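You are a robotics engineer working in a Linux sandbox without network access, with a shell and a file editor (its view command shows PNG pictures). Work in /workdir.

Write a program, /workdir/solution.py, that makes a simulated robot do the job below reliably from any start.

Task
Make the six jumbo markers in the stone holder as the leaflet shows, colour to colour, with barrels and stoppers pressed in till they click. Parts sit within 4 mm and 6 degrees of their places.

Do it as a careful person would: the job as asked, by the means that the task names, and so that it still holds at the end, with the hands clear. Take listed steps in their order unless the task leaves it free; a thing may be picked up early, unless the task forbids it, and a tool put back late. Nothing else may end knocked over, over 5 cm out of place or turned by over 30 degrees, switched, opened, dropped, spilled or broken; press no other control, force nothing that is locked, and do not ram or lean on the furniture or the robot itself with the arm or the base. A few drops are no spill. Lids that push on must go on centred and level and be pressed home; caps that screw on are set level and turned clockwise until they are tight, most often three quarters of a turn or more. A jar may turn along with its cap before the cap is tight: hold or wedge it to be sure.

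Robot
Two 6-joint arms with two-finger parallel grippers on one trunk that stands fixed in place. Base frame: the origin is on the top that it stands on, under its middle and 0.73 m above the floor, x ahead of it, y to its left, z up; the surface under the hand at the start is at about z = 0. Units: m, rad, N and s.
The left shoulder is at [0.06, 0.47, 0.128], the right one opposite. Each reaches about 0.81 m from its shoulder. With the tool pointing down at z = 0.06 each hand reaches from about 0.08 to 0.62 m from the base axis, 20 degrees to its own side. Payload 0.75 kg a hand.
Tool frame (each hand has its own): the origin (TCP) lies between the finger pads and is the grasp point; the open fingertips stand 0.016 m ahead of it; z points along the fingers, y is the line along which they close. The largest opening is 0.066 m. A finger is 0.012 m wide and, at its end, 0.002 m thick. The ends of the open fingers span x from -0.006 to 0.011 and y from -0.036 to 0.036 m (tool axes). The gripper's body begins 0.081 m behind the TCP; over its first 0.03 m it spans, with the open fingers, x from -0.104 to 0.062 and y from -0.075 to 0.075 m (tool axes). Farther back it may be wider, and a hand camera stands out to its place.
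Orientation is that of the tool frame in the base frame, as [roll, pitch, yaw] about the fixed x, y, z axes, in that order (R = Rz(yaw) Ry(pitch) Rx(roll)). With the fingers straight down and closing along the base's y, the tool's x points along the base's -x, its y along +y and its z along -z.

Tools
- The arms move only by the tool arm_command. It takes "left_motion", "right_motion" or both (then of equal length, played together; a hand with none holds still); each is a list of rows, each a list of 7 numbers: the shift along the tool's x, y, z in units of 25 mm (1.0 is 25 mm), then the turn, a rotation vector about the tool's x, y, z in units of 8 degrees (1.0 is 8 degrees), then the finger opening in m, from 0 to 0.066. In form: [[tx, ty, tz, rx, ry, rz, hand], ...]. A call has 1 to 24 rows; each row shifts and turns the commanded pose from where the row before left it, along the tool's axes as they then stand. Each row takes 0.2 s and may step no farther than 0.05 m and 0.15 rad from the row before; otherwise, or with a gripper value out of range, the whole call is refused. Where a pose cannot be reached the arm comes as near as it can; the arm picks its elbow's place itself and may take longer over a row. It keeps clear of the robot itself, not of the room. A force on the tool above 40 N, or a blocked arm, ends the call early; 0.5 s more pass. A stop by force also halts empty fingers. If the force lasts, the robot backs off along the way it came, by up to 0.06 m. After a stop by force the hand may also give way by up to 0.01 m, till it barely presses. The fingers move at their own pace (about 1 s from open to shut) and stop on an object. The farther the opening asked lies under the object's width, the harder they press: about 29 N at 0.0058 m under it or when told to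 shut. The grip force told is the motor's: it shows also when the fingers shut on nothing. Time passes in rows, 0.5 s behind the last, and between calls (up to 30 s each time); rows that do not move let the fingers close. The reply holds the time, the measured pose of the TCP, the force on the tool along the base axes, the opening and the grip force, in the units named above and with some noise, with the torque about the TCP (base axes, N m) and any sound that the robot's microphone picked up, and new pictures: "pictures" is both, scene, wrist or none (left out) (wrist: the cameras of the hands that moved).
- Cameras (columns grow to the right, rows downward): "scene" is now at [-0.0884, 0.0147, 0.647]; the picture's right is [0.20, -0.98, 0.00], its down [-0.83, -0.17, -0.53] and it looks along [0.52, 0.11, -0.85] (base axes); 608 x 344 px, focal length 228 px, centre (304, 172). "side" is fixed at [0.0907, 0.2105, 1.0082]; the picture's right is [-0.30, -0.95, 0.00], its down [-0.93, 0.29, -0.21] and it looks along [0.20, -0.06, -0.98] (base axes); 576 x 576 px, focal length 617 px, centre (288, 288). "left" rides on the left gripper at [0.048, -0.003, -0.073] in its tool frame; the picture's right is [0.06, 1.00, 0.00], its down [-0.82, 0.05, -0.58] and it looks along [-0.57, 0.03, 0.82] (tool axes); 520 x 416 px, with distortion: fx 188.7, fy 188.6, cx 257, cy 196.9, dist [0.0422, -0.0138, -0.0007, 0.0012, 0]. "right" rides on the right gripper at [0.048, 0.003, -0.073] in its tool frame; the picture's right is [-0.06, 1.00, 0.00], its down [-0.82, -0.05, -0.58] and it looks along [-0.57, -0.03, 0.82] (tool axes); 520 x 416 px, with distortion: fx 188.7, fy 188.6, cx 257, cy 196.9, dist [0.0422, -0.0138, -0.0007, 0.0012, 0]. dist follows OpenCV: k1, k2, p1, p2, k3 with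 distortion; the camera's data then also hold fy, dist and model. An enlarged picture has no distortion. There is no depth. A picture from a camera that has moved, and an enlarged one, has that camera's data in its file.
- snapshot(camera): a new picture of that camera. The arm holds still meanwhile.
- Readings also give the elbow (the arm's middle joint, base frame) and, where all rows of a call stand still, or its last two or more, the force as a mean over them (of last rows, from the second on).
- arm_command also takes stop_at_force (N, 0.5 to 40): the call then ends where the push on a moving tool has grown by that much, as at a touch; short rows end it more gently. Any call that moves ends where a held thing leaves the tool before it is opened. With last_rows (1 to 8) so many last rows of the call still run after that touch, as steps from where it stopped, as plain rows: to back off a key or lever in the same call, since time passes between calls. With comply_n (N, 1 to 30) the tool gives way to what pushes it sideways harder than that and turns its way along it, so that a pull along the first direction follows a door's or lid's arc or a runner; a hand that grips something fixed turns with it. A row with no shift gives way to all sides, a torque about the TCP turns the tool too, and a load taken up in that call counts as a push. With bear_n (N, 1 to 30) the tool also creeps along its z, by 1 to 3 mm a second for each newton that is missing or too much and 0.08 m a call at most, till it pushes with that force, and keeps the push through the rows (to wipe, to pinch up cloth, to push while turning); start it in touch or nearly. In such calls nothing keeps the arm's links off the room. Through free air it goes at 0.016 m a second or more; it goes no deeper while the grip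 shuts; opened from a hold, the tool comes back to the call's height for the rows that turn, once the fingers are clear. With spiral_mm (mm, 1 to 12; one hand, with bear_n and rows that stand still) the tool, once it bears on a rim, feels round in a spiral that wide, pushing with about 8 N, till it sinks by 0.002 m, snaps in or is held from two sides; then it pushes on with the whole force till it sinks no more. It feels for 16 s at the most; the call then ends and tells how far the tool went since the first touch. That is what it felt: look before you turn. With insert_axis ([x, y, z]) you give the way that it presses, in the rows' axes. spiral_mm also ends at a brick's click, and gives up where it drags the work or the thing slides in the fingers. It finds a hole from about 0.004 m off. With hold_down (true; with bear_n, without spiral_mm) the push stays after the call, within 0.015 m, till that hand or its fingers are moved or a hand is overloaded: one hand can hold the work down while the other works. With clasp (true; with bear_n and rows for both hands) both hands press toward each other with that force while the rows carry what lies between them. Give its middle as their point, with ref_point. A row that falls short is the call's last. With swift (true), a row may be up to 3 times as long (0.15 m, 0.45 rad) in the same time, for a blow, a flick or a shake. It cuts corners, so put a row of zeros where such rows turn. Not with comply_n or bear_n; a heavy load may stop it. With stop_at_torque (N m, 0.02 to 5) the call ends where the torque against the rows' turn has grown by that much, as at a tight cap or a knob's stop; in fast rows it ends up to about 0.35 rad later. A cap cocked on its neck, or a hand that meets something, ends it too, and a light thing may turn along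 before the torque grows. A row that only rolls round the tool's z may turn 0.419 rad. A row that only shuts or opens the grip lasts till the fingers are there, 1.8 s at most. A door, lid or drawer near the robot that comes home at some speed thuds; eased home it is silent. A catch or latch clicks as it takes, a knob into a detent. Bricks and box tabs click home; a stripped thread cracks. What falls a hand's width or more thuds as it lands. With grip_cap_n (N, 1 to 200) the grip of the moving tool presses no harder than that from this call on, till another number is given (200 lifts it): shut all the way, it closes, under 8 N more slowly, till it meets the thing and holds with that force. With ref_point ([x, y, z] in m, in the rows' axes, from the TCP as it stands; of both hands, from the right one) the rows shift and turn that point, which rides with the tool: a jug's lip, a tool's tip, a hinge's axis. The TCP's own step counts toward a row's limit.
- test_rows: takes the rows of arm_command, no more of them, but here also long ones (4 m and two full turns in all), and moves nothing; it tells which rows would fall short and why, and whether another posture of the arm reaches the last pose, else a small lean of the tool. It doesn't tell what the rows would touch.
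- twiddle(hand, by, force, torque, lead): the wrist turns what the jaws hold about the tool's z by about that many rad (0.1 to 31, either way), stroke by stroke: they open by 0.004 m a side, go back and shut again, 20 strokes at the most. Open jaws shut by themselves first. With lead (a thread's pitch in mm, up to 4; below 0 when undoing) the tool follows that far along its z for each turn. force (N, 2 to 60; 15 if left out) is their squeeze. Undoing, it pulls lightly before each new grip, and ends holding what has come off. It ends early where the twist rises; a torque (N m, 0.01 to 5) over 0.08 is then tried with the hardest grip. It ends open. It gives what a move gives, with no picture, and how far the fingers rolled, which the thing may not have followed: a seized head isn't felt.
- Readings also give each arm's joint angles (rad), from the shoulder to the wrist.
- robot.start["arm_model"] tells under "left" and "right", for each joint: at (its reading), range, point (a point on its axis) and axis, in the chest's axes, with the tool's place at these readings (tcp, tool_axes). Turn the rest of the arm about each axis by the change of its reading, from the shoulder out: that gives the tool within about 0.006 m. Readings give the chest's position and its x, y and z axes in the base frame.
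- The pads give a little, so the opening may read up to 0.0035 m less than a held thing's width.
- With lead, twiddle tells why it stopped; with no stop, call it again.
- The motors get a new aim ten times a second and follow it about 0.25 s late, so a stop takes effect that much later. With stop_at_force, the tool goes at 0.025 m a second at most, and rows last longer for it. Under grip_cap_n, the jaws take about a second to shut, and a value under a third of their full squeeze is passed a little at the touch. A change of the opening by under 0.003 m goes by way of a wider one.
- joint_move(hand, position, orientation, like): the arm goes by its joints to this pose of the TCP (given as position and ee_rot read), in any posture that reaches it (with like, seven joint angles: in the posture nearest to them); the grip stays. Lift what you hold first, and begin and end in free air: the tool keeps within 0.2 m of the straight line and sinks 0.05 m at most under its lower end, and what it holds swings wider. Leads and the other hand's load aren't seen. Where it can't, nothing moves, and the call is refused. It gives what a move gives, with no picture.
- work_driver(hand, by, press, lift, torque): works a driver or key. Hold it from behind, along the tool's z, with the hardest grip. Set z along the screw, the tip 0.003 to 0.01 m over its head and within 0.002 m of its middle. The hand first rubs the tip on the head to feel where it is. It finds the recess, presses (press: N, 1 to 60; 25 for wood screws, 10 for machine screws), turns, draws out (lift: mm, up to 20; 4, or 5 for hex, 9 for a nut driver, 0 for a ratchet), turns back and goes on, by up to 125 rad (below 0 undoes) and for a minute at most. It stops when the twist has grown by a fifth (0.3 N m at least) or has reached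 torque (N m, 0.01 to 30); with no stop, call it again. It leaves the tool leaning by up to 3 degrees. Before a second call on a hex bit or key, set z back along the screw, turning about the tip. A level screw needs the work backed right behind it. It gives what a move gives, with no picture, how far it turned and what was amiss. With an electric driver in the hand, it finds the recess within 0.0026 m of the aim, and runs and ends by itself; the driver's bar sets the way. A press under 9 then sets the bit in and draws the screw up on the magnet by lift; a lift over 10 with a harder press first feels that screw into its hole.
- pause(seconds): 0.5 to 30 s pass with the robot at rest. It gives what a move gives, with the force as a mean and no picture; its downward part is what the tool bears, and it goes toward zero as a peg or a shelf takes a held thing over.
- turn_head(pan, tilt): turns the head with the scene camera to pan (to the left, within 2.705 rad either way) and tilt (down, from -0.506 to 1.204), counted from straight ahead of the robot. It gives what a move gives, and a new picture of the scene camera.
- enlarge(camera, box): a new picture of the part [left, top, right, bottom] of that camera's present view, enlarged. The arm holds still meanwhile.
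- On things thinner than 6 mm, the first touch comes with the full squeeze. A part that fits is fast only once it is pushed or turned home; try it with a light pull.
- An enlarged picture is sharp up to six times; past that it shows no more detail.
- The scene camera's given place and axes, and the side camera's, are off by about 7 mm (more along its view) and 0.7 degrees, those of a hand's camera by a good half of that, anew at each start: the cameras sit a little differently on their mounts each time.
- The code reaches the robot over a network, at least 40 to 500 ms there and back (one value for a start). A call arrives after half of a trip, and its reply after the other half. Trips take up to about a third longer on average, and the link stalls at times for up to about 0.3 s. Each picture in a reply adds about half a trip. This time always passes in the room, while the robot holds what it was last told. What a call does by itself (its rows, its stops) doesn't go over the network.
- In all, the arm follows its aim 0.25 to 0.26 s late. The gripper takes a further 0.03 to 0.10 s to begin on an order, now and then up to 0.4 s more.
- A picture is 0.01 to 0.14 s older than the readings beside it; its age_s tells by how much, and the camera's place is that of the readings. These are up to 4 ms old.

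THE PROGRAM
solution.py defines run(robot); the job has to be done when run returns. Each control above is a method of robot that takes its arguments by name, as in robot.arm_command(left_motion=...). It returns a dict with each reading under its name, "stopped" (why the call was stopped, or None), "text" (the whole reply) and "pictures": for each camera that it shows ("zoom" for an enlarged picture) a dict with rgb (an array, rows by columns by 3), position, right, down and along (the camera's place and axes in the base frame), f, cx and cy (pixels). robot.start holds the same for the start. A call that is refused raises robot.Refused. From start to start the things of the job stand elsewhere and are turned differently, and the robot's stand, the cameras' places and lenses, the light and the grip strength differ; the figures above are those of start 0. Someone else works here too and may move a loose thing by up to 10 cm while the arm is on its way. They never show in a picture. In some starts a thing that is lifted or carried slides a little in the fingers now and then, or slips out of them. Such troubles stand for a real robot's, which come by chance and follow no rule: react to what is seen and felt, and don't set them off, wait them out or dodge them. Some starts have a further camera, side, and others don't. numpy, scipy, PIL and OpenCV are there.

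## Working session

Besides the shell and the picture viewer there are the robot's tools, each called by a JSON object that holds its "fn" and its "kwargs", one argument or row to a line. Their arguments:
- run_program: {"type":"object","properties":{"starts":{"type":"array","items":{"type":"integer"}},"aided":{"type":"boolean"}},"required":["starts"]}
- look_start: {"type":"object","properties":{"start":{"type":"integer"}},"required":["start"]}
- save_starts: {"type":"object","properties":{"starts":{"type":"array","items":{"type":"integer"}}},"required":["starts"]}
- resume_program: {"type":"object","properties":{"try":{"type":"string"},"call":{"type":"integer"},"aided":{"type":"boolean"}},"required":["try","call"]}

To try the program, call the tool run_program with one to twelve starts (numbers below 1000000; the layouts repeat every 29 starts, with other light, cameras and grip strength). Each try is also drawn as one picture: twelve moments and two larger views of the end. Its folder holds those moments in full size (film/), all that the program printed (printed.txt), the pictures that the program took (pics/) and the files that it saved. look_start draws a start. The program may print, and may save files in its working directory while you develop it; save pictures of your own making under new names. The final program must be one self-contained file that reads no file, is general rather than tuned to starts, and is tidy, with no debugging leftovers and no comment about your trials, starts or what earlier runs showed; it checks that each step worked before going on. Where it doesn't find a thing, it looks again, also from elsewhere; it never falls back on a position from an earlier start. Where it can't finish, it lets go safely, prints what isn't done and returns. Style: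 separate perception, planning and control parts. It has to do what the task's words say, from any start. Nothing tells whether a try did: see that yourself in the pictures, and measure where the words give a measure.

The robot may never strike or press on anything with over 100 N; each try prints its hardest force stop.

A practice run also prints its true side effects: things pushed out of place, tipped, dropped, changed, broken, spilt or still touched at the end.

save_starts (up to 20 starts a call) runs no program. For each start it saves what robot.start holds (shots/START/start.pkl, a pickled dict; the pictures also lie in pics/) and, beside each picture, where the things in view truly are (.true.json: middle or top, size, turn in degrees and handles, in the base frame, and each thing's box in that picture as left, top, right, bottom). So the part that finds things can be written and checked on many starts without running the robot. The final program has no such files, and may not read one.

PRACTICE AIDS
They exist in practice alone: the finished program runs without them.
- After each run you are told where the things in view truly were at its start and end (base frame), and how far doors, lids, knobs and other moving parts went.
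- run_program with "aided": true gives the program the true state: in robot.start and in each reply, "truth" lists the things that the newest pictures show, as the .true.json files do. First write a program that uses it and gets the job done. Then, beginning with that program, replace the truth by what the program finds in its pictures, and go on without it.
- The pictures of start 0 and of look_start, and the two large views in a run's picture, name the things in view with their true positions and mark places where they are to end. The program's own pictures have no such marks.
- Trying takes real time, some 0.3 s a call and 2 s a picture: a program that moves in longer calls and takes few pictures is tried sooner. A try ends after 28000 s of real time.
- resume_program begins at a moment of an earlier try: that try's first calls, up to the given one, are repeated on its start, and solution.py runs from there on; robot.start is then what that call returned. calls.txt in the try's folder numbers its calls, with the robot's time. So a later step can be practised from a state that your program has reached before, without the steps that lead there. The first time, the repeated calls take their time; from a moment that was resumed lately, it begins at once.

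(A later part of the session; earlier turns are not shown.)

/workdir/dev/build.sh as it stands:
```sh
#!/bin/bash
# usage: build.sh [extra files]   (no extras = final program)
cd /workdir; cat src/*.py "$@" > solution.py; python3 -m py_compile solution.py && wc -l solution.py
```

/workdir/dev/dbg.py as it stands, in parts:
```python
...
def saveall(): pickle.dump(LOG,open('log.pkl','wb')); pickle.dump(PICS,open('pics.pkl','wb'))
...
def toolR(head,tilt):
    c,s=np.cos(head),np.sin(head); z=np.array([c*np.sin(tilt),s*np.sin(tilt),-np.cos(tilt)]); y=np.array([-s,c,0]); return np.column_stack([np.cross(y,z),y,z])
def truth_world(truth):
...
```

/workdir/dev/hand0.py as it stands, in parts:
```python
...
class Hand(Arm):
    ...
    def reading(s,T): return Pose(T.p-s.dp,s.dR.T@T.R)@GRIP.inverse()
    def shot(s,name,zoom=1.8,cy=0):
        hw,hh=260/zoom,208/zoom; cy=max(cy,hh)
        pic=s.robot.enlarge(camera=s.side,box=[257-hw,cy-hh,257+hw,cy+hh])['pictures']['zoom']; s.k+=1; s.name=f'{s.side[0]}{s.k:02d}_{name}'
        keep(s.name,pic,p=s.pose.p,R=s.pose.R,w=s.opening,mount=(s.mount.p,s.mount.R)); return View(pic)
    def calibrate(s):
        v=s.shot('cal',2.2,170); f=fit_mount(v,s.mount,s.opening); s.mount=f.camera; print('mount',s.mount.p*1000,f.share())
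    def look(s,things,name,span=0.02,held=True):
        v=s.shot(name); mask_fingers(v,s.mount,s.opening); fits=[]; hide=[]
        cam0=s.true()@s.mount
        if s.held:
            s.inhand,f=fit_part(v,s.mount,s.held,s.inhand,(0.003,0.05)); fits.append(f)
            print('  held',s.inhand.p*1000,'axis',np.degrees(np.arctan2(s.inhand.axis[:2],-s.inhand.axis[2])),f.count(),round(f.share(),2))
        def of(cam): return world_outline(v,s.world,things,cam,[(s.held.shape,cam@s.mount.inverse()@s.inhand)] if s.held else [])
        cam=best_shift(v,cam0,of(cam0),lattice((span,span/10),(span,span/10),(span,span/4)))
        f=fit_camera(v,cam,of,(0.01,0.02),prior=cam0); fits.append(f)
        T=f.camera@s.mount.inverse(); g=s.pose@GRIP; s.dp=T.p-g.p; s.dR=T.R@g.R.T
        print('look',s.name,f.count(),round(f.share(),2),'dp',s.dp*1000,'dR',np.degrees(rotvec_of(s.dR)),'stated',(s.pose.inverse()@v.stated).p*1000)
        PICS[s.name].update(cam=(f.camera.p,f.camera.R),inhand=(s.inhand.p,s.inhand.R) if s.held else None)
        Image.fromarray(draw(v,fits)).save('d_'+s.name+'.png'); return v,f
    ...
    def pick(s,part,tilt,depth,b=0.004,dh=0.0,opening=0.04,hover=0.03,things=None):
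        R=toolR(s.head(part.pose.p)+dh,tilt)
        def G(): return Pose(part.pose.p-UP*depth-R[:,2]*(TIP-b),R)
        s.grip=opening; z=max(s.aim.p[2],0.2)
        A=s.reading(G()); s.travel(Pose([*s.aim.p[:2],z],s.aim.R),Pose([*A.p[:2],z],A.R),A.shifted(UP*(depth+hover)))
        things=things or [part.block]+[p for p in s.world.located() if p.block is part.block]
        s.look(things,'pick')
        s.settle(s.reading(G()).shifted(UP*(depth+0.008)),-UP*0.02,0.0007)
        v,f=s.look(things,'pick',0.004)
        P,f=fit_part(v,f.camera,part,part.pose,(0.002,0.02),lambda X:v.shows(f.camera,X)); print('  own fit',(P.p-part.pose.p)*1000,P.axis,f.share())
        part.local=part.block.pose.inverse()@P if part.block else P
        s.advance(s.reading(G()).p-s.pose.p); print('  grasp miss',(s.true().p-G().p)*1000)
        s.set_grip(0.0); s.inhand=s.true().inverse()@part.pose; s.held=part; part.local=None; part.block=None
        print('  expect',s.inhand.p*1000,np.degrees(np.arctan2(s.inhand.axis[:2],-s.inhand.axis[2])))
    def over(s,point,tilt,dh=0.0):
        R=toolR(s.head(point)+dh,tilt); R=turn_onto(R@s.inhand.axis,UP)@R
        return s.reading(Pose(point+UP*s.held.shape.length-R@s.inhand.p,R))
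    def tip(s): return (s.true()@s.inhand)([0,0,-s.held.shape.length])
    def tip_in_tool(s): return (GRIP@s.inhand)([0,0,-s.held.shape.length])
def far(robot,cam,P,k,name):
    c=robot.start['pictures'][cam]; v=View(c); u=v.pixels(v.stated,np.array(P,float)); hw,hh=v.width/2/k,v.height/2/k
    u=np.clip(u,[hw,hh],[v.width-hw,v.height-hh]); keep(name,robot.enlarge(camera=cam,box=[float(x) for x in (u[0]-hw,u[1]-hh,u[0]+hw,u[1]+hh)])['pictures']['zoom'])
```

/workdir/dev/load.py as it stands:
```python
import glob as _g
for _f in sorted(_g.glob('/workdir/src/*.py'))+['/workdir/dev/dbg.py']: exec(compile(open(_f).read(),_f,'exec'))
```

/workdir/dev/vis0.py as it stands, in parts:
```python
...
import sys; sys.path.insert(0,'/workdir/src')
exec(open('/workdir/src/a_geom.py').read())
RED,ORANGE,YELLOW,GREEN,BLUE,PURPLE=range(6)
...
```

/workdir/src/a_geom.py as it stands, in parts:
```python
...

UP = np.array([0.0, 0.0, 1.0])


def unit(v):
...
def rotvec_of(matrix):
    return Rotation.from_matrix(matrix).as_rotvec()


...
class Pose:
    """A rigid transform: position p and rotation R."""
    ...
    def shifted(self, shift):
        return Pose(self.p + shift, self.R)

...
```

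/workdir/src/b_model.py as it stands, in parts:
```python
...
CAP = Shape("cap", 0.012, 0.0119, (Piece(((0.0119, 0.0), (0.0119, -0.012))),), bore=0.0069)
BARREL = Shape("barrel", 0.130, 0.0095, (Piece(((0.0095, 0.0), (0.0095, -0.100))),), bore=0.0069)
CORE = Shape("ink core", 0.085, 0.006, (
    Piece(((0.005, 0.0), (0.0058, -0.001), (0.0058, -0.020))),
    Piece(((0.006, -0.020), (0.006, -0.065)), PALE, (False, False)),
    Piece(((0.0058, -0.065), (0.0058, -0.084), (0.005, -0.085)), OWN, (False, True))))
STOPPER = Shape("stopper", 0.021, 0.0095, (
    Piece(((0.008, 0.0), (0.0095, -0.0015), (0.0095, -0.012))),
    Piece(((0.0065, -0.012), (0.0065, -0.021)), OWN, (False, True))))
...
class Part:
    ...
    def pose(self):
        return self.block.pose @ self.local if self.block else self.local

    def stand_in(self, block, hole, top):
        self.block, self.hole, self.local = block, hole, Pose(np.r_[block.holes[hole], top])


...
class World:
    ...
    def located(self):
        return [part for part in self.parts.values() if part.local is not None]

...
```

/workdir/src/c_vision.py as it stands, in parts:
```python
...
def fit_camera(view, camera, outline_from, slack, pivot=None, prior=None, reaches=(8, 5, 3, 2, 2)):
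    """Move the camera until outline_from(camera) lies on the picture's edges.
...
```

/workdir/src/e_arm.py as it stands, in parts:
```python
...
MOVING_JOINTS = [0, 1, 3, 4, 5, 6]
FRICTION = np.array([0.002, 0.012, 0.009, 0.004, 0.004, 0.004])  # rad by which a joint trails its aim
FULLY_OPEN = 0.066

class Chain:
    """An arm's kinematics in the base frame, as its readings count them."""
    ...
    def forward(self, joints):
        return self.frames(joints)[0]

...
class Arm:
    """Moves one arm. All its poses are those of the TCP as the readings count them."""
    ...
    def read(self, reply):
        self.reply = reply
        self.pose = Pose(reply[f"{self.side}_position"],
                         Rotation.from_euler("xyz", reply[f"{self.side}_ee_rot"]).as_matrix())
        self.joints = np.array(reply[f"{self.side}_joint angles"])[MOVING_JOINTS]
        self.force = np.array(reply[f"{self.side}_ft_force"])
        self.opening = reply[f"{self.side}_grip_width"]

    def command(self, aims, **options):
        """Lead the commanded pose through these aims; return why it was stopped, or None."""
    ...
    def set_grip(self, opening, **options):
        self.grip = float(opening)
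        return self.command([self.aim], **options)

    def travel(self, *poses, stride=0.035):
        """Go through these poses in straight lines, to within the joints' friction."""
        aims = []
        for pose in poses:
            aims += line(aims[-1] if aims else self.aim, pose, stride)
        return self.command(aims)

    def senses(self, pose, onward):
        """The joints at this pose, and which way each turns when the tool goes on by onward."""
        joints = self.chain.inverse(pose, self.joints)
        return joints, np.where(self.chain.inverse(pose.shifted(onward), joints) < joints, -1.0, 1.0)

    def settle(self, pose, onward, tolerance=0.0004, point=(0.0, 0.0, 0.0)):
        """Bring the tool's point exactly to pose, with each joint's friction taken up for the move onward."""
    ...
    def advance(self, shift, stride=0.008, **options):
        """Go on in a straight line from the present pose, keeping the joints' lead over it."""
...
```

```bash
cd /workdir; cat > dev/an1.py <<'EOF'
exec(open('dev/load.py').read())
a=pickle.load(open('runs/008_start0/hyst.pkl','rb')); b=pickle.load(open('runs/008_start5/hyst.pkl','rb'))
st=pickle.load(open('shots/0/start.pkl','rb'))
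rows=[]
for x,side,q0 in ((a['left'],'left',[1,.02,1.63,0,1.09,0]),(a['right'],'right',[1,-.09,1.82,0,.81,0]),(b['left'],'left',[1,.02,1.63,0,1.09,0])):
    C=Chain(st,side); q0=np.array(q0); r=[]
    for l in x:
        A=C.forward(q0+l[1]*1e-3); P=C.forward(q0+l[2:8]*1e-3)
        t=A.R[:,1]; rad=np.cross(t,UP); B=np.array([rad,t,UP])
        r.append(np.r_[B@(P.p-A.p)*1e3,B@rotvec_of(P.R@A.R.T)*1e3])
    rows.append(r)
for i in range(len(a['left'])): print('%5.0f'%a['left'][i,1],' | '.join(' '.join('%5.1f'%v for v in r[i]) for r in rows))
EOF
python3 dev/an1.py
```

```text
    0   2.3   1.2  -4.9   1.5  11.0   3.1 |  -4.0  -1.0  -0.3   0.3   3.0  -3.9 |   1.5   2.1  -4.6   1.5  12.0   4.3
    3   2.4   1.1  -4.0   4.5   7.0   1.6 |  -2.1   0.0   1.4  -3.3  -6.0  -0.2 |   1.7   1.6  -3.9   4.7   7.0   1.9
    6   1.8   1.6  -2.0   3.0   2.9   0.3 |  -1.3  -1.2   2.4  -1.2  -8.1  -0.8 |   2.4   1.1  -1.4   4.9  -0.1   2.3
    9   2.1   1.2  -0.2   4.2  -2.1   0.1 |  -0.5  -2.0   4.8  -3.3 -15.2  -3.2 |   1.5   1.3  -0.3   6.1  -0.1   3.1
   12   1.8   0.6   0.3   6.3  -4.2   1.2 |  -1.2  -1.1   4.4  -5.1 -10.3  -2.5 |   1.2   2.1   1.8   8.2  -4.2   2.2
   15   1.8   1.2   2.0   9.3 -10.3   0.8 |  -0.2  -0.6   6.5  -6.1 -16.4  -4.2 |   0.7   1.9   2.7   3.7  -6.4   3.9
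   18   0.8   1.4   1.9   4.7  -8.5   0.5 |   0.0  -0.8   7.2  -0.3 -20.7  -4.8 |   0.5   2.5   2.7   7.5 -10.5   3.8
   21   0.9   1.3   3.1   6.5 -14.6   0.7 |   0.2  -1.4   5.6  -3.5 -14.9  -5.2 |   0.1   2.2   3.6   6.5  -7.7   3.9
   24   0.6   1.4   4.6   4.6 -14.8   1.6 |  -0.3  -1.6   6.0  -1.6 -14.0   1.5 |   0.3   2.1   4.2   8.3 -11.8   2.1
   27   0.9   1.6   5.0   3.4 -15.0  -0.2 |   0.3  -1.3   6.3  -5.7 -16.3  -2.4 |   0.1   2.4   4.2   5.3 -10.1   2.7
   30   0.8   2.3   5.4   2.3 -16.2   0.1 |   0.4  -1.4   5.0  -4.4 -13.6  -2.2 |  -0.2   2.0   3.3   4.1  -7.3   0.9
   27  -0.4   1.0   2.7   3.3  -5.1   1.8 |  -0.8   0.2   2.0   1.5  -2.4  -1.4 |  -1.4   0.1   0.3   0.4   3.9   1.1
   24  -1.5  -0.5   0.1   1.6   4.2   0.6 |  -0.5   0.9   0.1  -1.4  -2.1  -2.5 |  -1.4  -1.0  -2.0  -1.3   8.2  -0.1
   21  -1.1  -0.6  -1.9   2.6   6.4  -1.7 |  -1.2   0.7  -2.9  -1.4   6.2  -1.2 |  -2.5  -1.9  -4.2  -4.1  16.3   0.4
   18  -0.8  -1.8  -3.9   0.8   6.5  -0.9 |  -2.0   0.7  -5.3   0.2  12.4   0.2 |  -2.2  -1.4  -5.7  -0.3  19.5   1.1
   15  -1.6  -1.0  -6.1   0.7  14.7  -0.4 |  -2.9   1.8  -7.7  -0.6  20.7   2.9 |  -1.4  -1.9  -5.9   2.5  21.7   0.5
   12  -1.2  -0.9  -6.5  -2.2  17.8  -1.9 |  -3.3   0.6  -8.7   1.1  23.8   4.3 |  -1.2  -1.4  -7.5   4.4  23.8  -3.3
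    9  -0.9  -1.3  -7.8   2.3  18.9  -1.7 |  -2.8   1.8  -9.3   1.2  22.9   5.6 |  -0.3  -1.3  -8.9   0.4  21.9  -2.1
    6  -0.9  -1.9  -8.9   0.2  22.0  -0.9 |  -1.5   1.0  -6.3  -2.0  13.0   1.7 |  -0.9  -1.6  -9.4   0.2  24.0  -2.6
    3  -1.3  -2.0 -11.1   2.7  29.0  -2.2 |  -2.1   0.8  -8.3  -0.8  20.0   1.4 |  -1.5  -1.0 -10.1  -1.9  28.0  -3.8
    0  -1.3  -1.4 -10.2   1.5  26.0  -3.0 |  -2.4   0.1  -8.3   2.9  21.0   2.9 |  -0.9  -1.8 -10.6  -5.1  30.0  -5.4
   -3   0.2  -1.3  -7.0   1.9  14.0  -2.0 |  -1.5   0.0  -7.2   1.7  12.0   3.9 |  -1.2  -2.0 -11.1   0.2  30.0  -6.5
   -6   0.2  -1.6  -7.8  -0.4  19.9  -3.2 |  -2.2  -0.1  -9.3   1.5  20.0  -4.4 |  -0.2  -2.1  -9.9  -0.4  28.9  -2.9
   -9  -0.6   0.1  -9.6  -2.9  23.9  -2.4 |  -2.1   1.0  -9.4   3.0  22.9  -3.7 |  -0.2  -1.5  -9.7  -1.0  26.8  -3.3
  -12  -0.5  -0.7  -9.8   0.9  25.8   1.2 |  -1.9   1.9  -7.7   3.1  14.8  -3.0 |  -0.3  -1.3  -9.9  -0.8  25.7  -3.3
  -15   0.2  -1.8  -9.8  -2.6  19.6  -2.4 |  -2.6   2.2  -9.7   3.9  21.7  -2.8 |  -0.3  -1.5 -10.5  -4.4  27.6  -3.0
  -18  -0.7  -0.7 -10.7  -1.6  24.5  -0.9 |  -2.5   2.3 -10.2  -2.4  23.2   2.0 |  -0.2  -1.6 -10.6   1.2  27.4  -3.4
  -21  -0.3  -1.1 -10.8  -1.7  26.3  -0.9 |  -2.2   2.4  -9.5   2.7  23.0   5.1 |   0.2  -2.1  -9.9  -0.7  27.2  -2.2
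  -24  -0.2  -1.1 -10.1  -0.0  26.0  -0.9 |  -2.6   2.1  -8.3   1.0  17.8  -0.2 |   0.2  -1.2  -9.9  -0.0  23.9  -3.7
  -27   0.1  -1.6  -9.1  -2.1  20.8  -0.7 |  -2.0   1.8  -8.6   0.6  21.3   2.7 |  -0.5  -1.1 -10.9  -2.8  29.7  -3.9
  -30  -0.0  -1.4  -9.8  -1.5  22.5  -1.2 |  -1.3   1.8  -6.5   1.7   8.9   4.2 |   0.5  -0.8  -9.0   1.1  22.5   0.4
  -27   0.8   0.1  -6.7  -0.5  12.8  -0.8 |  -0.8  -0.3  -3.3  -2.5   0.5  -2.4 |   0.6   0.2  -6.0   1.3  15.7  -0.7
  -24   1.5   1.7  -3.6   2.3   2.9  -1.6 |  -0.5  -0.9  -0.8  -2.2  -6.3   0.7 |   1.3   1.9  -3.0   4.1   6.9  -0.4
  -21   1.3   2.3  -1.2   2.4  -1.8  -0.7 |  -1.1  -0.9   1.1  -5.9  -8.0  -2.2 |   1.5   2.4   0.0   4.2  -1.8   0.4
  -18   1.3   1.6  -0.1   3.4  -5.6   0.7 |  -1.1  -0.2   3.4  -5.5 -11.8  -1.1 |   1.9   2.1   2.1   6.9  -7.6   1.7
  -15   1.9   1.5   2.4   5.1 -12.4   1.4 |  -1.5  -0.6   4.7  -0.3 -13.4  -2.4 |   1.2   1.9   2.4   8.8  -8.4   2.4
  -12   0.8   1.8   3.2   3.3 -11.3   0.5 |  -0.9  -0.8   4.5  -3.8 -11.3  -4.4 |   1.4   2.2   4.2   5.1 -16.2   2.6
   -9   0.6   1.2   3.3   6.8 -15.2   0.1 |  -1.2  -1.3   4.8  -3.9 -15.2   2.1 |   0.8   2.3   5.4   5.0 -16.1   3.6
   -6   0.9   1.8   4.1   2.1 -15.1   1.0 |  -1.3  -1.5   3.5  -4.9  -7.1  -0.1 |   1.2   2.1   5.1   3.0 -17.0   3.7
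   -3   0.6   1.4   4.2   1.8 -13.0   1.0 |  -0.5  -1.3   5.7  -4.7 -14.0  -0.7 |   1.1   1.7   4.6   5.5 -17.0   4.9
    0  -0.3   1.3   2.8   3.3 -14.0   1.9 |  -0.3  -1.5   4.7   1.3 -16.0  -3.2 |   0.7   0.9   5.0   6.0 -15.0   3.3
    3  -0.1   1.9   3.3   7.4 -12.0   2.8 |  -0.3  -2.6   5.7  -3.3 -18.0  -0.3 |   1.2   1.5   5.7   4.5 -16.0   3.9
    6   0.8   1.6   4.2   3.1 -16.1   5.3 |  -0.6  -1.3   5.0  -3.8 -17.1  -2.5 |   0.8   1.5   4.5   3.1 -12.1   5.5
    9   1.1   2.1   4.9   7.1 -18.1   1.2 |  -0.6  -2.8   4.7  -4.9 -12.1  -2.3 |   0.4   2.3   4.6   8.0 -16.1   0.8
   12   1.0   2.2   5.3   4.5 -18.2   2.6 |  -1.6  -1.6   3.8  -5.1 -14.3  -3.5 |   0.8   2.6   4.4   6.3 -13.2  -0.4
   15   1.8   2.6   5.3   3.7 -20.3   1.7 |  -0.6  -1.5   4.8   0.5 -17.5  -5.0 |   0.7   2.5   4.3   7.4 -11.3   0.4
   18   0.6   1.6   4.6   4.7 -13.5   0.5 |  -0.7  -1.0   4.6  -3.6 -16.6  -2.9 |   0.8   1.8   4.4   5.6 -12.4   0.1
   21   1.4   0.9   5.5   3.8 -16.7   2.7 |  -1.9  -1.0   2.7  -4.2  -6.8  -2.7 |   0.9   2.2   4.1   4.6  -9.6   1.3
   24   1.0   1.5   4.9   1.8 -16.9   1.6 |  -0.7  -1.4   4.1  -6.7 -12.0  -3.6 |   0.8   2.5   4.0   7.4 -12.8   0.8
   27   0.9   1.2   5.3   5.4 -19.0   1.4 |   0.1  -0.3   4.4  -4.8 -16.1   2.1 |   1.0   2.1   4.6   5.3 -14.0   0.7
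   30   1.7   1.4   5.0   3.2 -19.4   3.4 |  -0.8  -0.7   1.7  -4.2  -6.4   1.8 |   1.6   1.9   4.2   4.1 -14.3   2.9
   30   1.1   1.2   4.2   4.2 -17.3   1.7 |  -0.9  -0.6   1.3  -4.2  -4.4   1.8 |   1.5   1.9   4.0   4.1 -14.3   2.9
   30   1.0   1.3   4.0   4.2 -17.3   1.7 |  -0.9  -0.6   1.3  -4.2  -4.4   1.8 |   1.4   1.8   3.8   4.1 -12.3   1.9
   30   0.9   1.2   3.8   4.1 -16.3   1.7 |  -0.8  -0.5   1.3  -4.2  -4.4   1.8 |   1.2   1.8   3.7   4.1 -12.3   1.9
   30   1.0   1.3   3.6   4.1 -16.3   1.7 |  -0.8  -0.5   1.3  -4.2  -4.4   1.8 |   1.2   1.7   3.5   4.1 -12.3   1.9
   30   0.9   1.2   3.5   4.1 -16.3   1.7 |  -0.8  -0.5   1.3  -4.2  -4.4   1.8 |   1.0   1.7   3.3   4.1 -10.3   1.9
   30   0.8   1.3   3.3   4.1 -16.3   1.7 |  -0.8  -0.4   1.3  -4.2  -4.4   1.8 |   1.1   1.8   2.9   4.1 -10.3   1.9
   30   0.8   1.2   3.1   4.1 -14.3   2.7 |  -0.8  -0.4   1.3  -4.2  -4.4   1.8 |   1.0   1.7   2.8   4.1 -10.3   1.9
   30   0.8   1.2   2.9   4.1 -14.3   2.7 |  -0.8  -0.4   1.3  -4.2  -4.4   1.8 |   0.9   1.7   2.6   4.1  -8.3   2.9
   10  -1.7  -1.1  -8.4  -3.0  25.8   3.8 |  -2.8   0.9 -11.0   4.1  26.8   1.2 |  -1.8  -0.9 -10.4   0.7  27.8   2.5
   10  -1.5  -1.0  -7.8  -3.0  23.8   3.8 |  -2.5   1.0 -10.4   4.0  25.8   3.2 |  -1.5  -0.5  -9.3   0.7  25.8   2.5
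   10  -1.5  -0.8  -7.6  -3.0  22.8   3.8 |  -2.4   1.0 -10.1   3.2  24.8   1.7 |  -1.4  -0.5  -8.9   0.8  23.8   2.5
   20   2.2   1.1   0.9   6.2  -9.6   2.1 |   0.2  -1.1  -1.7  -7.1  -3.6   1.7 |   1.6   2.3  -0.5   9.9  -4.5  -0.3
   20   2.1   1.0   0.7   6.2  -9.6   2.1 |   0.1  -0.8  -1.9  -4.5  -3.6   1.2 |   1.2   1.8  -0.4   5.2  -2.6   2.0
   20   2.0   1.0   0.6   6.2  -9.6   2.1 |  -0.1  -0.8  -1.9  -4.5  -3.6   1.2 |   1.1   1.7  -0.5   5.2  -2.6   2.0
   30   1.4   1.3   5.1   8.9 -19.3   2.2 |   0.1  -1.1   3.8  -4.4 -16.4   1.8 |   2.0   2.0   5.3   8.9 -16.2   0.5
   30   1.2   1.2   4.2   8.9 -17.3   2.2 |  -0.3  -0.6   3.0  -2.6 -14.4   2.8 |   1.7   1.9   4.9   8.9 -14.3   2.5
   30   1.1   1.3   4.0   8.9 -17.3   2.2 |  -0.5  -0.6   2.8  -2.6 -13.5   1.8 |   1.5   1.8   4.7   8.8 -12.3   2.5
    0  -2.0   0.0 -10.3  -1.5  26.0  -0.1 |  -2.7   2.2  -9.5   5.5  24.0  -0.4 |  -1.4  -0.5 -11.4  -3.4  30.0   2.4
    0  -1.5   0.0  -9.6  -0.4  23.0   0.3 |  -2.2   2.1  -8.3   4.7  20.0   1.0 |  -1.3  -0.3 -10.6  -3.4  28.0   2.4
    0  -1.5   0.1  -9.3  -0.4  21.0   0.3 |  -2.0   1.4  -7.9   0.5  21.0   1.2 |  -1.2  -0.3 -10.2  -3.4  27.0   2.4
  -30  -0.9   0.3 -11.2  -2.4  23.5  -1.6 |  -1.6   2.5  -9.1   1.9  24.9   3.9 |  -1.2  -1.4 -11.3  -3.2  31.6   1.2
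  -30  -0.2   0.6  -9.2  -1.5  20.4  -3.1 |  -1.2   2.1  -6.8   0.7  15.9   3.6 |  -0.5  -1.2  -9.6  -1.5  26.6   1.1
  -30  -0.1   0.6  -8.8  -1.6  18.4  -3.1 |  -1.2   2.1  -6.6   0.7  15.9   3.6 |  -0.3  -1.1  -9.2  -1.5  26.6   1.1
  -30  -0.1   0.5  -8.6  -1.6  18.4  -3.1 |  -1.1   2.0  -6.3   0.8  13.9   3.6 |  -0.3  -1.1  -8.9  -1.5  24.6   1.1
  -30   0.0   0.6  -8.3  -1.6  16.4  -3.1 |  -1.1   2.0  -6.4   0.8  13.9   3.6 |  -0.2  -1.1  -8.5  -1.5  24.6   1.1
  -30   0.2   0.5  -8.0  -1.6  17.3  -5.1 |  -1.1   2.0  -6.2   1.6  11.9   4.2 |  -0.3  -0.9  -8.1  -1.6  22.6   1.1
  -30   0.3   0.5  -7.7  -0.8  15.3  -4.7 |  -1.1   1.9  -6.0   1.6  11.9   4.2 |  -0.3  -0.8  -7.8  -1.6  22.6   1.1
  -30   0.2   0.7  -7.2  -0.8  15.3  -4.7 |  -0.8   2.0  -5.8   1.6  11.9   4.2 |  -0.1  -0.9  -7.6  -2.5  20.6   0.6
   30   1.4   2.4   5.9   8.9 -19.1  -1.8 |   0.1  -1.3   5.8  -8.0 -22.5  -2.2 |   1.9   1.5   6.1   8.9 -19.0  -4.5
   30   1.2   2.4   5.2   7.0 -16.2  -0.4 |  -0.3  -1.2   4.5  -7.9 -18.5  -2.2 |   1.7   1.3   5.4   7.9 -18.0  -4.8
   30   1.0   2.4   5.0   7.0 -16.2  -0.4 |  -0.3  -1.3   4.3  -7.9 -18.5  -2.2 |   1.5   1.3   5.1   7.9 -16.0  -4.8
   30   1.0   2.3   4.8   7.0 -16.2  -0.4 |  -0.4  -1.2   4.0  -7.9 -17.5  -2.2 |   1.4   1.3   4.9   7.9 -16.0  -4.8
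   30   0.9   2.5   4.5   7.0 -14.2  -0.4 |  -0.6  -1.3   4.0  -7.9 -17.5  -2.2 |   1.6   1.2   4.9   7.9 -14.0  -5.8
   30   0.7   2.5   4.3   7.0 -14.2  -0.4 |  -0.6  -1.3   3.9  -7.9 -17.5  -2.2 |   1.4   1.2   4.6   7.9 -14.0  -5.8
   30   0.7   2.5   4.2   7.0 -14.2  -0.4 |  -0.8  -1.2   3.7  -7.9 -15.5  -2.2 |   1.3   1.2   4.4   7.9 -14.0  -5.8
   30   0.6   2.5   4.0   7.9 -12.2  -0.1 |  -0.8  -1.2   3.5  -7.9 -15.5  -2.2 |   1.2   1.4   4.2   6.9 -12.0  -5.1
```

```bash
cd /workdir
cat > dev/x2.py <<'EOF'
def steer(A,point,goal,tol,gain,boost):
    hist=[]
    for i in range(14):
        miss=goal-A.pose(point); lat=miss*[1,1,0]; h=-miss[2]; hist.append((np.linalg.norm(lat)*1e3,h*1e3))
        if h<0.001 and np.linalg.norm(lat)<tol: break
        down=np.clip(0.5*h,0.002,0.01) if h>0.002 else h
        g=gain if h>0.001 else boost
        A.command([A.aim.shifted(lat*g-UP*down)])
    return hist
def run(robot):
    VERB[0]=0; rng=np.random.default_rng(1); arms={s:Arm(robot,s) for s in ('left','right')}
    arms['right'].travel(Pose((0.3,-0.35,0.24),arms['right'].aim.R)); res={}
    for side in ('left','right'):
        A=arms[side]; sh=A.chain.points[0]; home=A.aim
        for k in range(18):
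            r=rng.uniform(0.35,0.6); az=rng.uniform(0.7,1.2)*(-1 if side=='left' else 1); P=np.array([sh[0]+r*np.cos(az),sh[1]+r*np.sin(az),0.2])
            tilt=max(rng.uniform(0.2,0.7),(r-0.45)*4.5); R=toolR(az+rng.uniform(-0.5,0.5),tilt); L=(0.015,0.08)[k%2]
            point=R.T@(-UP*L); goal=P-UP*L; gain,boost=((1,1),(0.7,1.5),(1,2))[k%3]
            A.travel(Pose(P+UP*0.05,R)); A.travel(Pose(P+UP*0.014,R))
            h=steer(A,point,goal,0.0004,gain,boost); d=[]
            for j in range(3):
                A.command([A.aim.shifted(-UP*0.003)]); m=A.pose(point)-goal; d.append((np.linalg.norm(m[:2])*1e3,m[2]*1e3))
            print(side[0],f'r{r:.2f} t{tilt:.2f} L{L} g{gain},{boost}',' '.join('%.1f/%.0f'%x for x in h),'=>',' '.join('%.1f/%.1f'%x for x in d))
        A.travel(Pose((0.3,0.35 if side=='left' else -0.35,0.24),home.R))
EOF
dev/build.sh dev/dbg.py dev/x2.py
```

```text
709 solution.py
```

{"fn": "run_program", "kwargs": {
  "starts": [0],
  "aided": true
}}

```text
start 0: the program ran to its end; ended at 419 s after 488 calls; force stops 0; side effects: none; picture: runs/009_start0/film.png
truly, at the start (base frame, m): stone marker holder middle [0.286, 0.15, 0.02], turned -90.0 degrees; red ink core middle [0.362, -0.176, 0.047], turned -90.0 degrees; orange ink core middle [0.41, -0.176, 0.047], turned -90.0 degrees; yellow ink core middle [0.362, -0.08, 0.047], turned -90.0 degrees; green ink core middle [0.41, -0.128, 0.047], turned -90.0 degrees; blue ink core middle [0.362, -0.128, 0.047], turned -90.0 degrees; purple ink core middle [0.41, -0.08, 0.047], turned -90.0 degrees; red marker barrel middle [0.353, 0.429, 0.071], turned -70.0 degrees; red end stopper middle [0.277, -0.04, 0.011], turned -147.0 degrees; orange marker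 barrel middle [0.292, 0.458, 0.071], turned -70.0 degrees; orange end stopper middle [0.178, 0.013, 0.011], turned -59.0 degrees; yellow marker barrel middle [0.369, 0.384, 0.071], turned -70.0 degrees; yellow end stopper middle [0.218, 0.039, 0.011], turned -107.0 degrees; green marker barrel middle [0.324, 0.367, 0.071], turned -70.0 degrees; green end stopper middle [0.358, 0.07, 0.011], turned -52.0 degrees; blue marker barrel middle [0.337, 0.474, 0.071], turned -70.0 degrees
truly, at the end (base frame, m): stone marker holder middle [0.286, 0.15, 0.02], turned -90.0 degrees; red ink core middle [0.362, -0.176, 0.047], turned -90.0 degrees; orange ink core middle [0.41, -0.176, 0.047], turned -90.0 degrees; yellow ink core middle [0.362, -0.08, 0.047], turned -90.0 degrees; green ink core middle [0.41, -0.128, 0.047], turned -90.0 degrees; blue ink core middle [0.362, -0.128, 0.047], turned -90.0 degrees; purple ink core middle [0.41, -0.08, 0.047], turned -90.0 degrees; red marker barrel middle [0.353, 0.429, 0.071], turned -70.0 degrees; red end stopper middle [0.277, -0.04, 0.011], turned -147.0 degrees; orange marker barrel middle [0.292, 0.458, 0.071], turned -70.0 degrees; orange end stopper middle [0.178, 0.013, 0.011], turned -59.0 degrees; yellow marker barrel middle [0.369, 0.384, 0.071], turned -70.0 degrees; yellow end stopper middle [0.218, 0.039, 0.011], turned -107.0 degrees; green marker barrel middle [0.324, 0.367, 0.071], turned -70.0 degrees; green end stopper middle [0.358, 0.07, 0.011], turned -52.0 degrees; blue marker barrel middle [0.337, 0.474, 0.071], turned -70.0 degrees
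0
l r0.42 t0.52 L0.08 g1,1 0.2/15 0.2/9 0.8/7 0.4/4 1.4/2 0.3/-1 => 1.2/-4.5 1.0/-6.3 0.4/-8.3
l r0.56 t0.49 L0.015 g0.7,1.5 2.0/17 1.2/7 1.0/3 0.7/-0 0.6/-1 0.6/-2 0.9/-2 1.1/-0 0.4/4 1.0/5 1.5/4 0.3/-1 => 0.3/-3.8 0.4/-5.4 0.5/-8.8
l r0.55 t0.46 L0.08 g1,2 2.8/16 0.1/4 0.2/3 0.7/2 1.4/-4 0.7/-0 0.8/3 0.8/3 1.1/2 0.6/-1 0.6/-3 2.1/-3 1.4/7 2.0/6 => 0.7/-5.5 0.2/-6.5 0.5/-8.6
r r0.57 t0.56 L0.015 g1,1 2.3/11 1.2/8 0.1/3 0.3/2 0.5/1 0.6/-1 0.6/-1 0.7/-1 1.6/-1 0.7/2 0.6/2 0.4/2 1.0/2 1.2/0 => 0.4/-5.1 0.2/-8.8 0.4/-12.1
r r0.52 t0.61 L0.08 g0.7,1.5 1.9/12 1.4/9 1.2/8 1.1/2 0.8/2 1.0/1 1.1/-1 1.3/-0 1.2/-1 0.5/-1 1.0/-1 1.0/-0 0.6/1 0.3/1 => 1.0/0.5 2.0/-0.5 3.2/-3.6
r r0.52 t0.58 L0.015 g1,2 3.2/20 0.3/10 1.0/5 0.3/1 0.5/1 0.2/-1 => 0.3/-3.2 0.6/-6.0 0.2/-8.2
r r0.56 t0.61 L0.08 g1,1 3.3/19 2.1/10 2.4/6 2.2/2 0.4/0 => 0.4/-1.9 0.9/-4.3 0.7/-8.0
r r0.44 t0.55 L0.015 g0.7,1.5 2.1/13 1.2/9 0.9/6 0.6/5 0.4/3 0.7/-0 0.6/-0 0.6/-1 0.8/-2 0.2/-0 => 0.5/-0.9 2.4/-1.3 1.7/-4.6
r r0.45 t0.33 L0.08 g1,2 0.7/19 0.3/10 0.2/5 0.5/2 0.2/1 => 0.4/-1.8 0.4/-5.4 0.2/-8.3
r r0.38 t0.39 L0.015 g1,1 1.9/16 0.8/10 0.9/6 0.4/3 0.5/1 0.4/1 0.6/-0 0.4/-0 0.5/-1 0.6/-1 1.1/-1 0.7/-1 0.4/-0 => 1.6/0.0 2.0/-1.4 2.8/-3.6
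r r0.51 t0.63 L0.08 g0.7,1.5 1.7/21 1.5/12 0.6/5 0.3/2 0.7/-1 0.7/-1 1.1/-3 1.0/-0 1.1/0 0.6/-1 0.2/-1 => 1.3/-3.8 1.6/-6.3 1.1/-7.8
r r0.55 t0.47 L0.015 g1,2 0.4/15 0.5/6 0.1/4 0.6/0 0.6/0 0.3/1 => 1.1/1.0 1.4/-1.3 1.4/-4.2
r r0.60 t0.67 L0.08 g1,1 3.1/13 1.3/11 0.7/7 1.0/4 0.4/-2 1.1/-2 2.1/-2 2.0/3 1.3/1 1.3/1 1.2/0 0.1/-0 => 2.6/0.3 2.9/-1.9 3.0/-4.0
r r0.41 t0.55 L0.015 g0.7,1.5 2.7/16 1.6/12 0.5/6 0.1/3 0.2/1 => 0.5/-3.0 0.3/-5.5 0.3/-8.8
r r0.44 t0.53 L0.08 g1,2 2.1/19 0.9/9 0.3/5 0.4/2 0.4/1 1.1/-1 0.8/-3 2.0/1 1.0/-0 0.9/-3 1.9/-3 1.1/2 0.8/2 1.9/3 => 1.4/-2.1 0.7/-5.3 0.8/-7.0
r r0.50 t0.56 L0.015 g1,1 3.1/20 1.3/10 1.0/5 0.5/1 0.2/0 => 0.4/-2.7 0.1/-5.9 0.4/-7.6
r r0.46 t0.25 L0.08 g0.7,1.5 2.0/21 0.5/11 0.5/5 0.6/3 0.8/-0 0.7/-2 1.0/-1 1.5/-1 1.0/-1 0.9/-1 0.8/-1 0.4/-1 1.1/-1 0.8/2 => 1.5/2.7 1.7/-0.6 1.9/-2.7
r r0.42 t0.36 L0.015 g1,2 1.0/16 0.7/9 0.3/6 0.3/4 1.1/0 0.7/-1 0.6/-2 1.1/-1 0.8/-1 0.4/-1 => 0.4/-1.0 0.6/-3.0 0.7/-5.4
r r0.59 t0.64 L0.08 g1,1 3.1/15 0.7/12 1.6/7 0.9/-1 0.8/-1 0.9/-1 0.5/-0 0.4/-0 0.4/0 0.9/1 1.0/1 0.2/-2 => 0.1/-3.7 1.4/-5.6 0.3/-8.9
r r0.50 t0.54 L0.015 g0.7,1.5 1.3/12 1.1/8 0.2/6 0.3/3 0.2/3 0.4/2 0.1/-0 => 0.3/-2.4 0.2/-4.7 0.1/-8.4
r r0.37 t0.31 L0.08 g1,2 1.5/15 0.5/10 0.2/6 0.4/3 0.8/2 0.1/0 => 0.6/-2.5 0.7/-5.4 1.0/-8.1
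```

```bash
cd /workdir
python3 - <<'EOF'
s=open('src/e_arm.py').read()
i=s.index('    def senses(')
s=s[:i]+'''    def lower(self, point, goal, tolerance):
        """Bring a point of the tool down onto goal, steering sideways on the way.

        The joints' friction keeps the path straight only while they turn one way, so a miss is
        mended by rising and coming down again.
        """
        for attempt in range(4):
            if attempt:
                self.command([self.aim.shifted(0.024 * UP + 0.5 * sideways)])
            for _ in range(14):
                miss = goal - self.pose(point)
                sideways, height = miss * LEVEL, -miss[2]
                if height < 0.0012:
                    break
                gain = 0.5 if np.linalg.norm(sideways) < 0.001 else 0.9
                if self.command([self.aim.shifted(gain * sideways - np.clip(0.55 * height, 0.002, 0.02) * UP)]):
                    return False
            if np.linalg.norm(sideways) < tolerance * (1 + 0.25 * attempt):
                break
        return height < 0.0012
'''
s=s.replace("FRICTION = np.array([0.002, 0.012, 0.009, 0.004, 0.004, 0.004])  # rad by which a joint trails its aim\n","")
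open('src/e_arm.py','w').write(s)
s=open('src/a_geom.py').read()
s=s.replace("UP = np.array([0.0, 0.0, 1.0])\n","UP = np.array([0.0, 0.0, 1.0])\nLEVEL = np.array([1.0, 1.0, 0.0])\n")
open('src/a_geom.py','w').write(s)
s=open('dev/hand0.py').read()
s=s.replace("s.settle(s.reading(G()).shifted(UP*(depth+0.008)),-UP*0.02,0.0007)","s.lower(np.zeros(3),s.reading(G()).p+UP*(depth+0.008),0.001)")
s=s.replace("s.advance(s.reading(G()).p-s.pose.p);","s.lower(np.zeros(3),s.reading(G()).p,0.003);")
s=s.replace("things=things or [part.block]+[p for p in s.world.located() if p.block is part.block]","things=things or ([part.block]+[p for p in s.world.located() if p.block is part.block] if part.block else [part])")
s=s.replace("s.grip=opening; z=max(s.aim.p[2],0.2)","s.grip=opening; z=max(s.aim.p[2],0.21)")
s=s.replace("f=fit_camera(v,cam,of,(0.01,0.02),prior=cam0)","f=fit_camera(v,cam,of,(0.01,0.02 if len(things)>1 else 0.001),prior=cam0)")
open('dev/hand0.py','w').write(s)
EOF
cat > dev/x1.py <<'EOF'
def run(robot):
    try: go(robot)
    finally: saveall()
def tr(L,name): print('  TRUTH',[(t['centre'],t.get('tilt')) for t in L.reply.get('truth',[]) if t['name']==name])
def insert(L,mouth,tilt,depth,step,tag,off=np.zeros(3)):
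    w=L.world; things=[w.holder]+[p for p in w.located() if p.block is w.holder]
    L.travel(L.over(mouth+UP*0.04,tilt)); L.look(things,'place')
    far(L.robot,'scene',L.tip(),6,'sc'+tag); L.shot('held'+tag,3.0,60)
    L.travel(L.over(mouth+UP*0.025,tilt))
    def goal(h): return L.pose(L.tip_in_tool())+mouth+off+UP*h-L.tip()
    L.lower(L.tip_in_tool(),goal(0.008),0.002); L.look(things,'place',0.003); print('  tip miss',(L.tip()-mouth)*1000)
    L.lower(L.tip_in_tool(),goal(0.002),0.0006); print('  tip miss',(L.tip()-mouth)*1000)
    for i in range(int(depth/step)):
        lat=(mouth+off-L.tip())*LEVEL
        L.command([L.aim.shifted(-UP*step+0.5*lat)]); print('  tip',(L.tip()-mouth)*1000)
        if 'snap' in L.reply['text']: break
    L.look(things,'in',0.003); print('  tip',(L.tip()-mouth)*1000)
def go(robot):
    w=truth_world(robot.start['truth']); L=Hand(robot,'left',w); Rr=Hand(robot,'right',w); L.calibrate()
    Rr.travel(Pose((0.28,-0.4,0.25),Rr.aim.R))
    c=2
    part=w.parts[BARREL,c]; L.pick(part,0.3,0.016)
    L.travel(L.aim.shifted(UP*0.05),stride=0.015); L.travel(L.aim.shifted(UP*0.11))
    mouth=w.parts[CAP,c].pose.p; L.travel(L.over(mouth+UP*0.11,0.3)); insert(L,mouth,0.3,0.052,0.005,'b')
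    L.command([L.pose.shifted(-UP*0.003)]); L.set_grip(0.035); L.held=None; L.travel(L.aim.shifted(UP*0.06)); part.stand_in(w.holder,c,0.141)
    mouth=part.pose.p
    part=w.parts[CORE,c]; L.pick(part,0.65,0.016,opening=0.03)
    L.travel(L.aim.shifted(UP*0.04),stride=0.015); L.travel(L.aim.shifted(UP*0.07)); L.travel(L.over(mouth+UP*0.04,0.65)); insert(L,mouth,0.65,0.05,0.005,'c')
    L.set_grip(0.03); L.held=None; L.shot('dropped',3.0,120); tr(L,'yellow ink core'); L.travel(L.aim.shifted(UP*0.03)); far(robot,'side',mouth,6,'sd_core')
    part=w.parts[STOPPER,c]; L.pick(part,0.5,0.005,opening=0.04)
    L.travel(L.aim.shifted(UP*0.2)); insert(L,mouth,0.5,0.036,0.003,'s')
    L.command([L.pose.shifted(-UP*0.003)]); L.set_grip(0.035); L.held=None; L.travel(L.aim.shifted(UP*0.03)); L.shot('done',3.0,120); far(robot,'scene',mouth,6,'sc_done')
EOF
dev/build.sh dev/dbg.py dev/hand0.py dev/x1.py
```

```text
755 solution.py
```

{"fn": "run_program", "kwargs": {
  "starts": [0],
  "aided": true
}}

```text
start 0: the program ran to its end; ended at 139 s after 142 calls; force stops 0; side effects: none; picture: runs/010_start0/film.png
truly, at the start (base frame, m): stone marker holder middle [0.286, 0.15, 0.02], turned -90.0 degrees; red ink core middle [0.362, -0.176, 0.047], turned -90.0 degrees; orange ink core middle [0.41, -0.176, 0.047], turned -90.0 degrees; yellow ink core middle [0.362, -0.08, 0.047], turned -90.0 degrees; green ink core middle [0.41, -0.128, 0.047], turned -90.0 degrees; blue ink core middle [0.362, -0.128, 0.047], turned -90.0 degrees; purple ink core middle [0.41, -0.08, 0.047], turned -90.0 degrees; red marker barrel middle [0.353, 0.429, 0.071], turned -70.0 degrees; red end stopper middle [0.277, -0.04, 0.011], turned -147.0 degrees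; orange marker barrel middle [0.292, 0.458, 0.071], turned -70.0 degrees; orange end stopper middle [0.178, 0.013, 0.011], turned -59.0 degrees; yellow marker barrel middle [0.369, 0.384, 0.071], turned -70.0 degrees; yellow end stopper middle [0.218, 0.039, 0.011], turned -107.0 degrees; green marker barrel middle [0.324, 0.367, 0.071], turned -70.0 degrees; green end stopper middle [0.358, 0.07, 0.011], turned -52.0 degrees; blue marker barrel middle [0.337, 0.474, 0.071], turned -70.0 degrees
truly, at the end (base frame, m): stone marker holder middle [0.286, 0.15, 0.02], turned -90.0 degrees; red ink core middle [0.362, -0.175, 0.047], turned -89.0 degrees; orange ink core middle [0.41, -0.174, 0.047], turned -90.0 degrees; yellow ink core middle [0.287, 0.17, 0.087], turned -88.0 degrees; green ink core middle [0.41, -0.126, 0.047], turned -90.0 degrees; blue ink core middle [0.362, -0.127, 0.047], turned -89.0 degrees; purple ink core middle [0.409, -0.078, 0.047], turned -90.0 degrees; red marker barrel middle [0.353, 0.429, 0.071], turned -70.0 degrees; red end stopper middle [0.277, -0.04, 0.011], turned -147.0 degrees; orange marker barrel middle [0.292, 0.458, 0.071], turned -70.0 degrees; orange end stopper middle [0.178, 0.013, 0.011], turned -59.0 degrees; yellow marker barrel middle [0.286, 0.171, 0.075], turned -123.0 degrees; yellow end stopper middle [0.287, 0.17, 0.142], turned -90.0 degrees; green marker barrel middle [0.324, 0.367, 0.071], turned -70.0 degrees; green end stopper middle [0.358, 0.07, 0.011], turned -52.0 degrees; blue marker barrel middle [0.337, 0.474, 0.071], turned -70.0 degrees
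 t=119.7 n=1 p=[286.6 171.7 181.7] e=[-1.4  -0.62  5.05] f=[ 0.9 -0.8  2.8] w=17.5 gf=29.0]  
   [l t=120.4 n=1 p=[286.6 171.9 179.4] e=[-1.38 -0.41  5.99] f=[-0.2 -0.8  3. ] w=17.5 gf=28.9]  
   [l t=121.2 n=1 p=[286.8 171.8 177.3] e=[-1.15 -0.41  5.89] f=[-0.2 -0.2  3.5] w=17.5 gf=29.3]  
   [l t=122.0 n=1 p=[286.9 171.5 175.3] e=[-0.9  -0.69  5.89] f=[ 0.1 -0.4  3.2] w=17.5 gf=28.7]  
  held [-1.81  0.17  5.4 ] axis [-26.75   1.04] 50 0.56
look l19_place 392 0.84 dp [-2.03  1.21  1.33] dR [-1.67 -1.08  0.29] stated [ 47.53  -2.07 -72.28]
  tip miss [-0.94  1.29  8.63]
   [l t=124.7 n=1 p=[288.  171.  172.1] e=[-0.65 -0.03  6.34] f=[-0.3 -0.9  2.9] w=17.5 gf=29.1]  
   [l t=125.4 n=1 p=[287.9 171.  168.9] e=[-0.66  0.38  5.14] f=[ 0.4 -0.7  2.6] w=17.5 gf=28.8]  
   [l t=126.2 n=1 p=[287.4 171.5 181.7] e=[-1.12  1.28 -6.06] f=[ 0.3 -0.8 -3.1] w=17.5 gf=28.7]  
   [l t=127.0 n=1 p=[289.1 169.3 183. ] e=[-0.16  0.69  2.41] f=[ 0.8 -0.3  0.8] w=17.5 gf=28.8]  
   [l t=127.7 n=1 p=[288.4 169.6 177.1] e=[0.19 0.33 4.4 ] f=[ 0.7 -1.5  2.7] w=17.5 gf=29.0]  
   [l t=128.5 n=1 p=[287.9 169.9 173.4] e=[-0.07  0.36  5.34] f=[ 1.3 -0.6  2. ] w=17.5 gf=28.3]  
   [l t=129.3 n=1 p=[287.7 170.  171.4] e=[-0.27  0.32  5.94] f=[0.  0.2 2.2] w=17.5 gf=29.6]  
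   [l t=130.0 n=1 p=[287.8 170.  168.6] e=[-0.25  0.21  5.14] f=[ 1.2 -0.3  3.1] w=17.5 gf=29.3]  
  tip miss [-0.06 -0.22  1.93]
   [l t=130.8 n=1 p=[287.5 170.  166.2] e=[-0.59  0.1   5.74] f=[ 0.  -0.1  2.6] w=17.5 gf=29.0]  
  tip [-0.36 -0.22 -0.47]
   [l t=131.6 n=1 p=[288.1 170.2 163.8] e=[-0.17  0.19  6.34] f=[ 0.9 -0.9  3.4] w=17.5 gf=29.0]  
  tip [ 0.31 -0.03 -2.87]
   [l t=132.3 n=1 p=[288.5 169.6 160.5] e=[ 0.39 -0.42  6.04] f=[-0.2 -1.4  2.3] w=17.5 gf=29.4]  
  tip [ 0.66 -0.6  -6.17]
   [l t=133.1 n=1 p=[288.5 169.9 157.8] e=[ 0.72 -0.43  6.34] f=[-0.6 -0.4  4.5] w=17.5 gf=28.8]  
  tip [ 0.71 -0.33 -8.87]
   [l t=133.8 n=1 p=[288.7 169.3 156.5] e=[ 1.27 -1.19  8.04] f=[-0.2 -0.5  6.6] w=17.5 gf=29.2]   heard: snap
  tip [  0.97  -1.06 -10.16]
  held [ 3.67  1.25 -1.57] axis [-26.7   10.31] 32 0.36
look l20_in 363 0.82 dp [-1.78  0.21  2.02] dR [-1.33 -0.88  0.38] stated [ 47.22  -2.06 -71.93]
  tip [-5.17  3.09 -5.09]
   [l t=136.3 n=1 p=[289.4 167.9 156.4] e=[ 0.7 -1.4  2.9] f=[ 3.  -3.6  4.1] w=17.5 gf=28.7]  
   [l t=138.2 n=1 p=[289.4 167.9 156.3] e=[ 0.7 -1.4  2.8] f=[ 1.5 -1.6  0.7] w=34.5 gf=0.1]  
   [l t=138.9 n=1 p=[286.9 171.  176.3] e=[-1.8  1.7 -7.2] f=[ 0.6 -0.7 -3.7] w=34.5 gf=0.1]
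```

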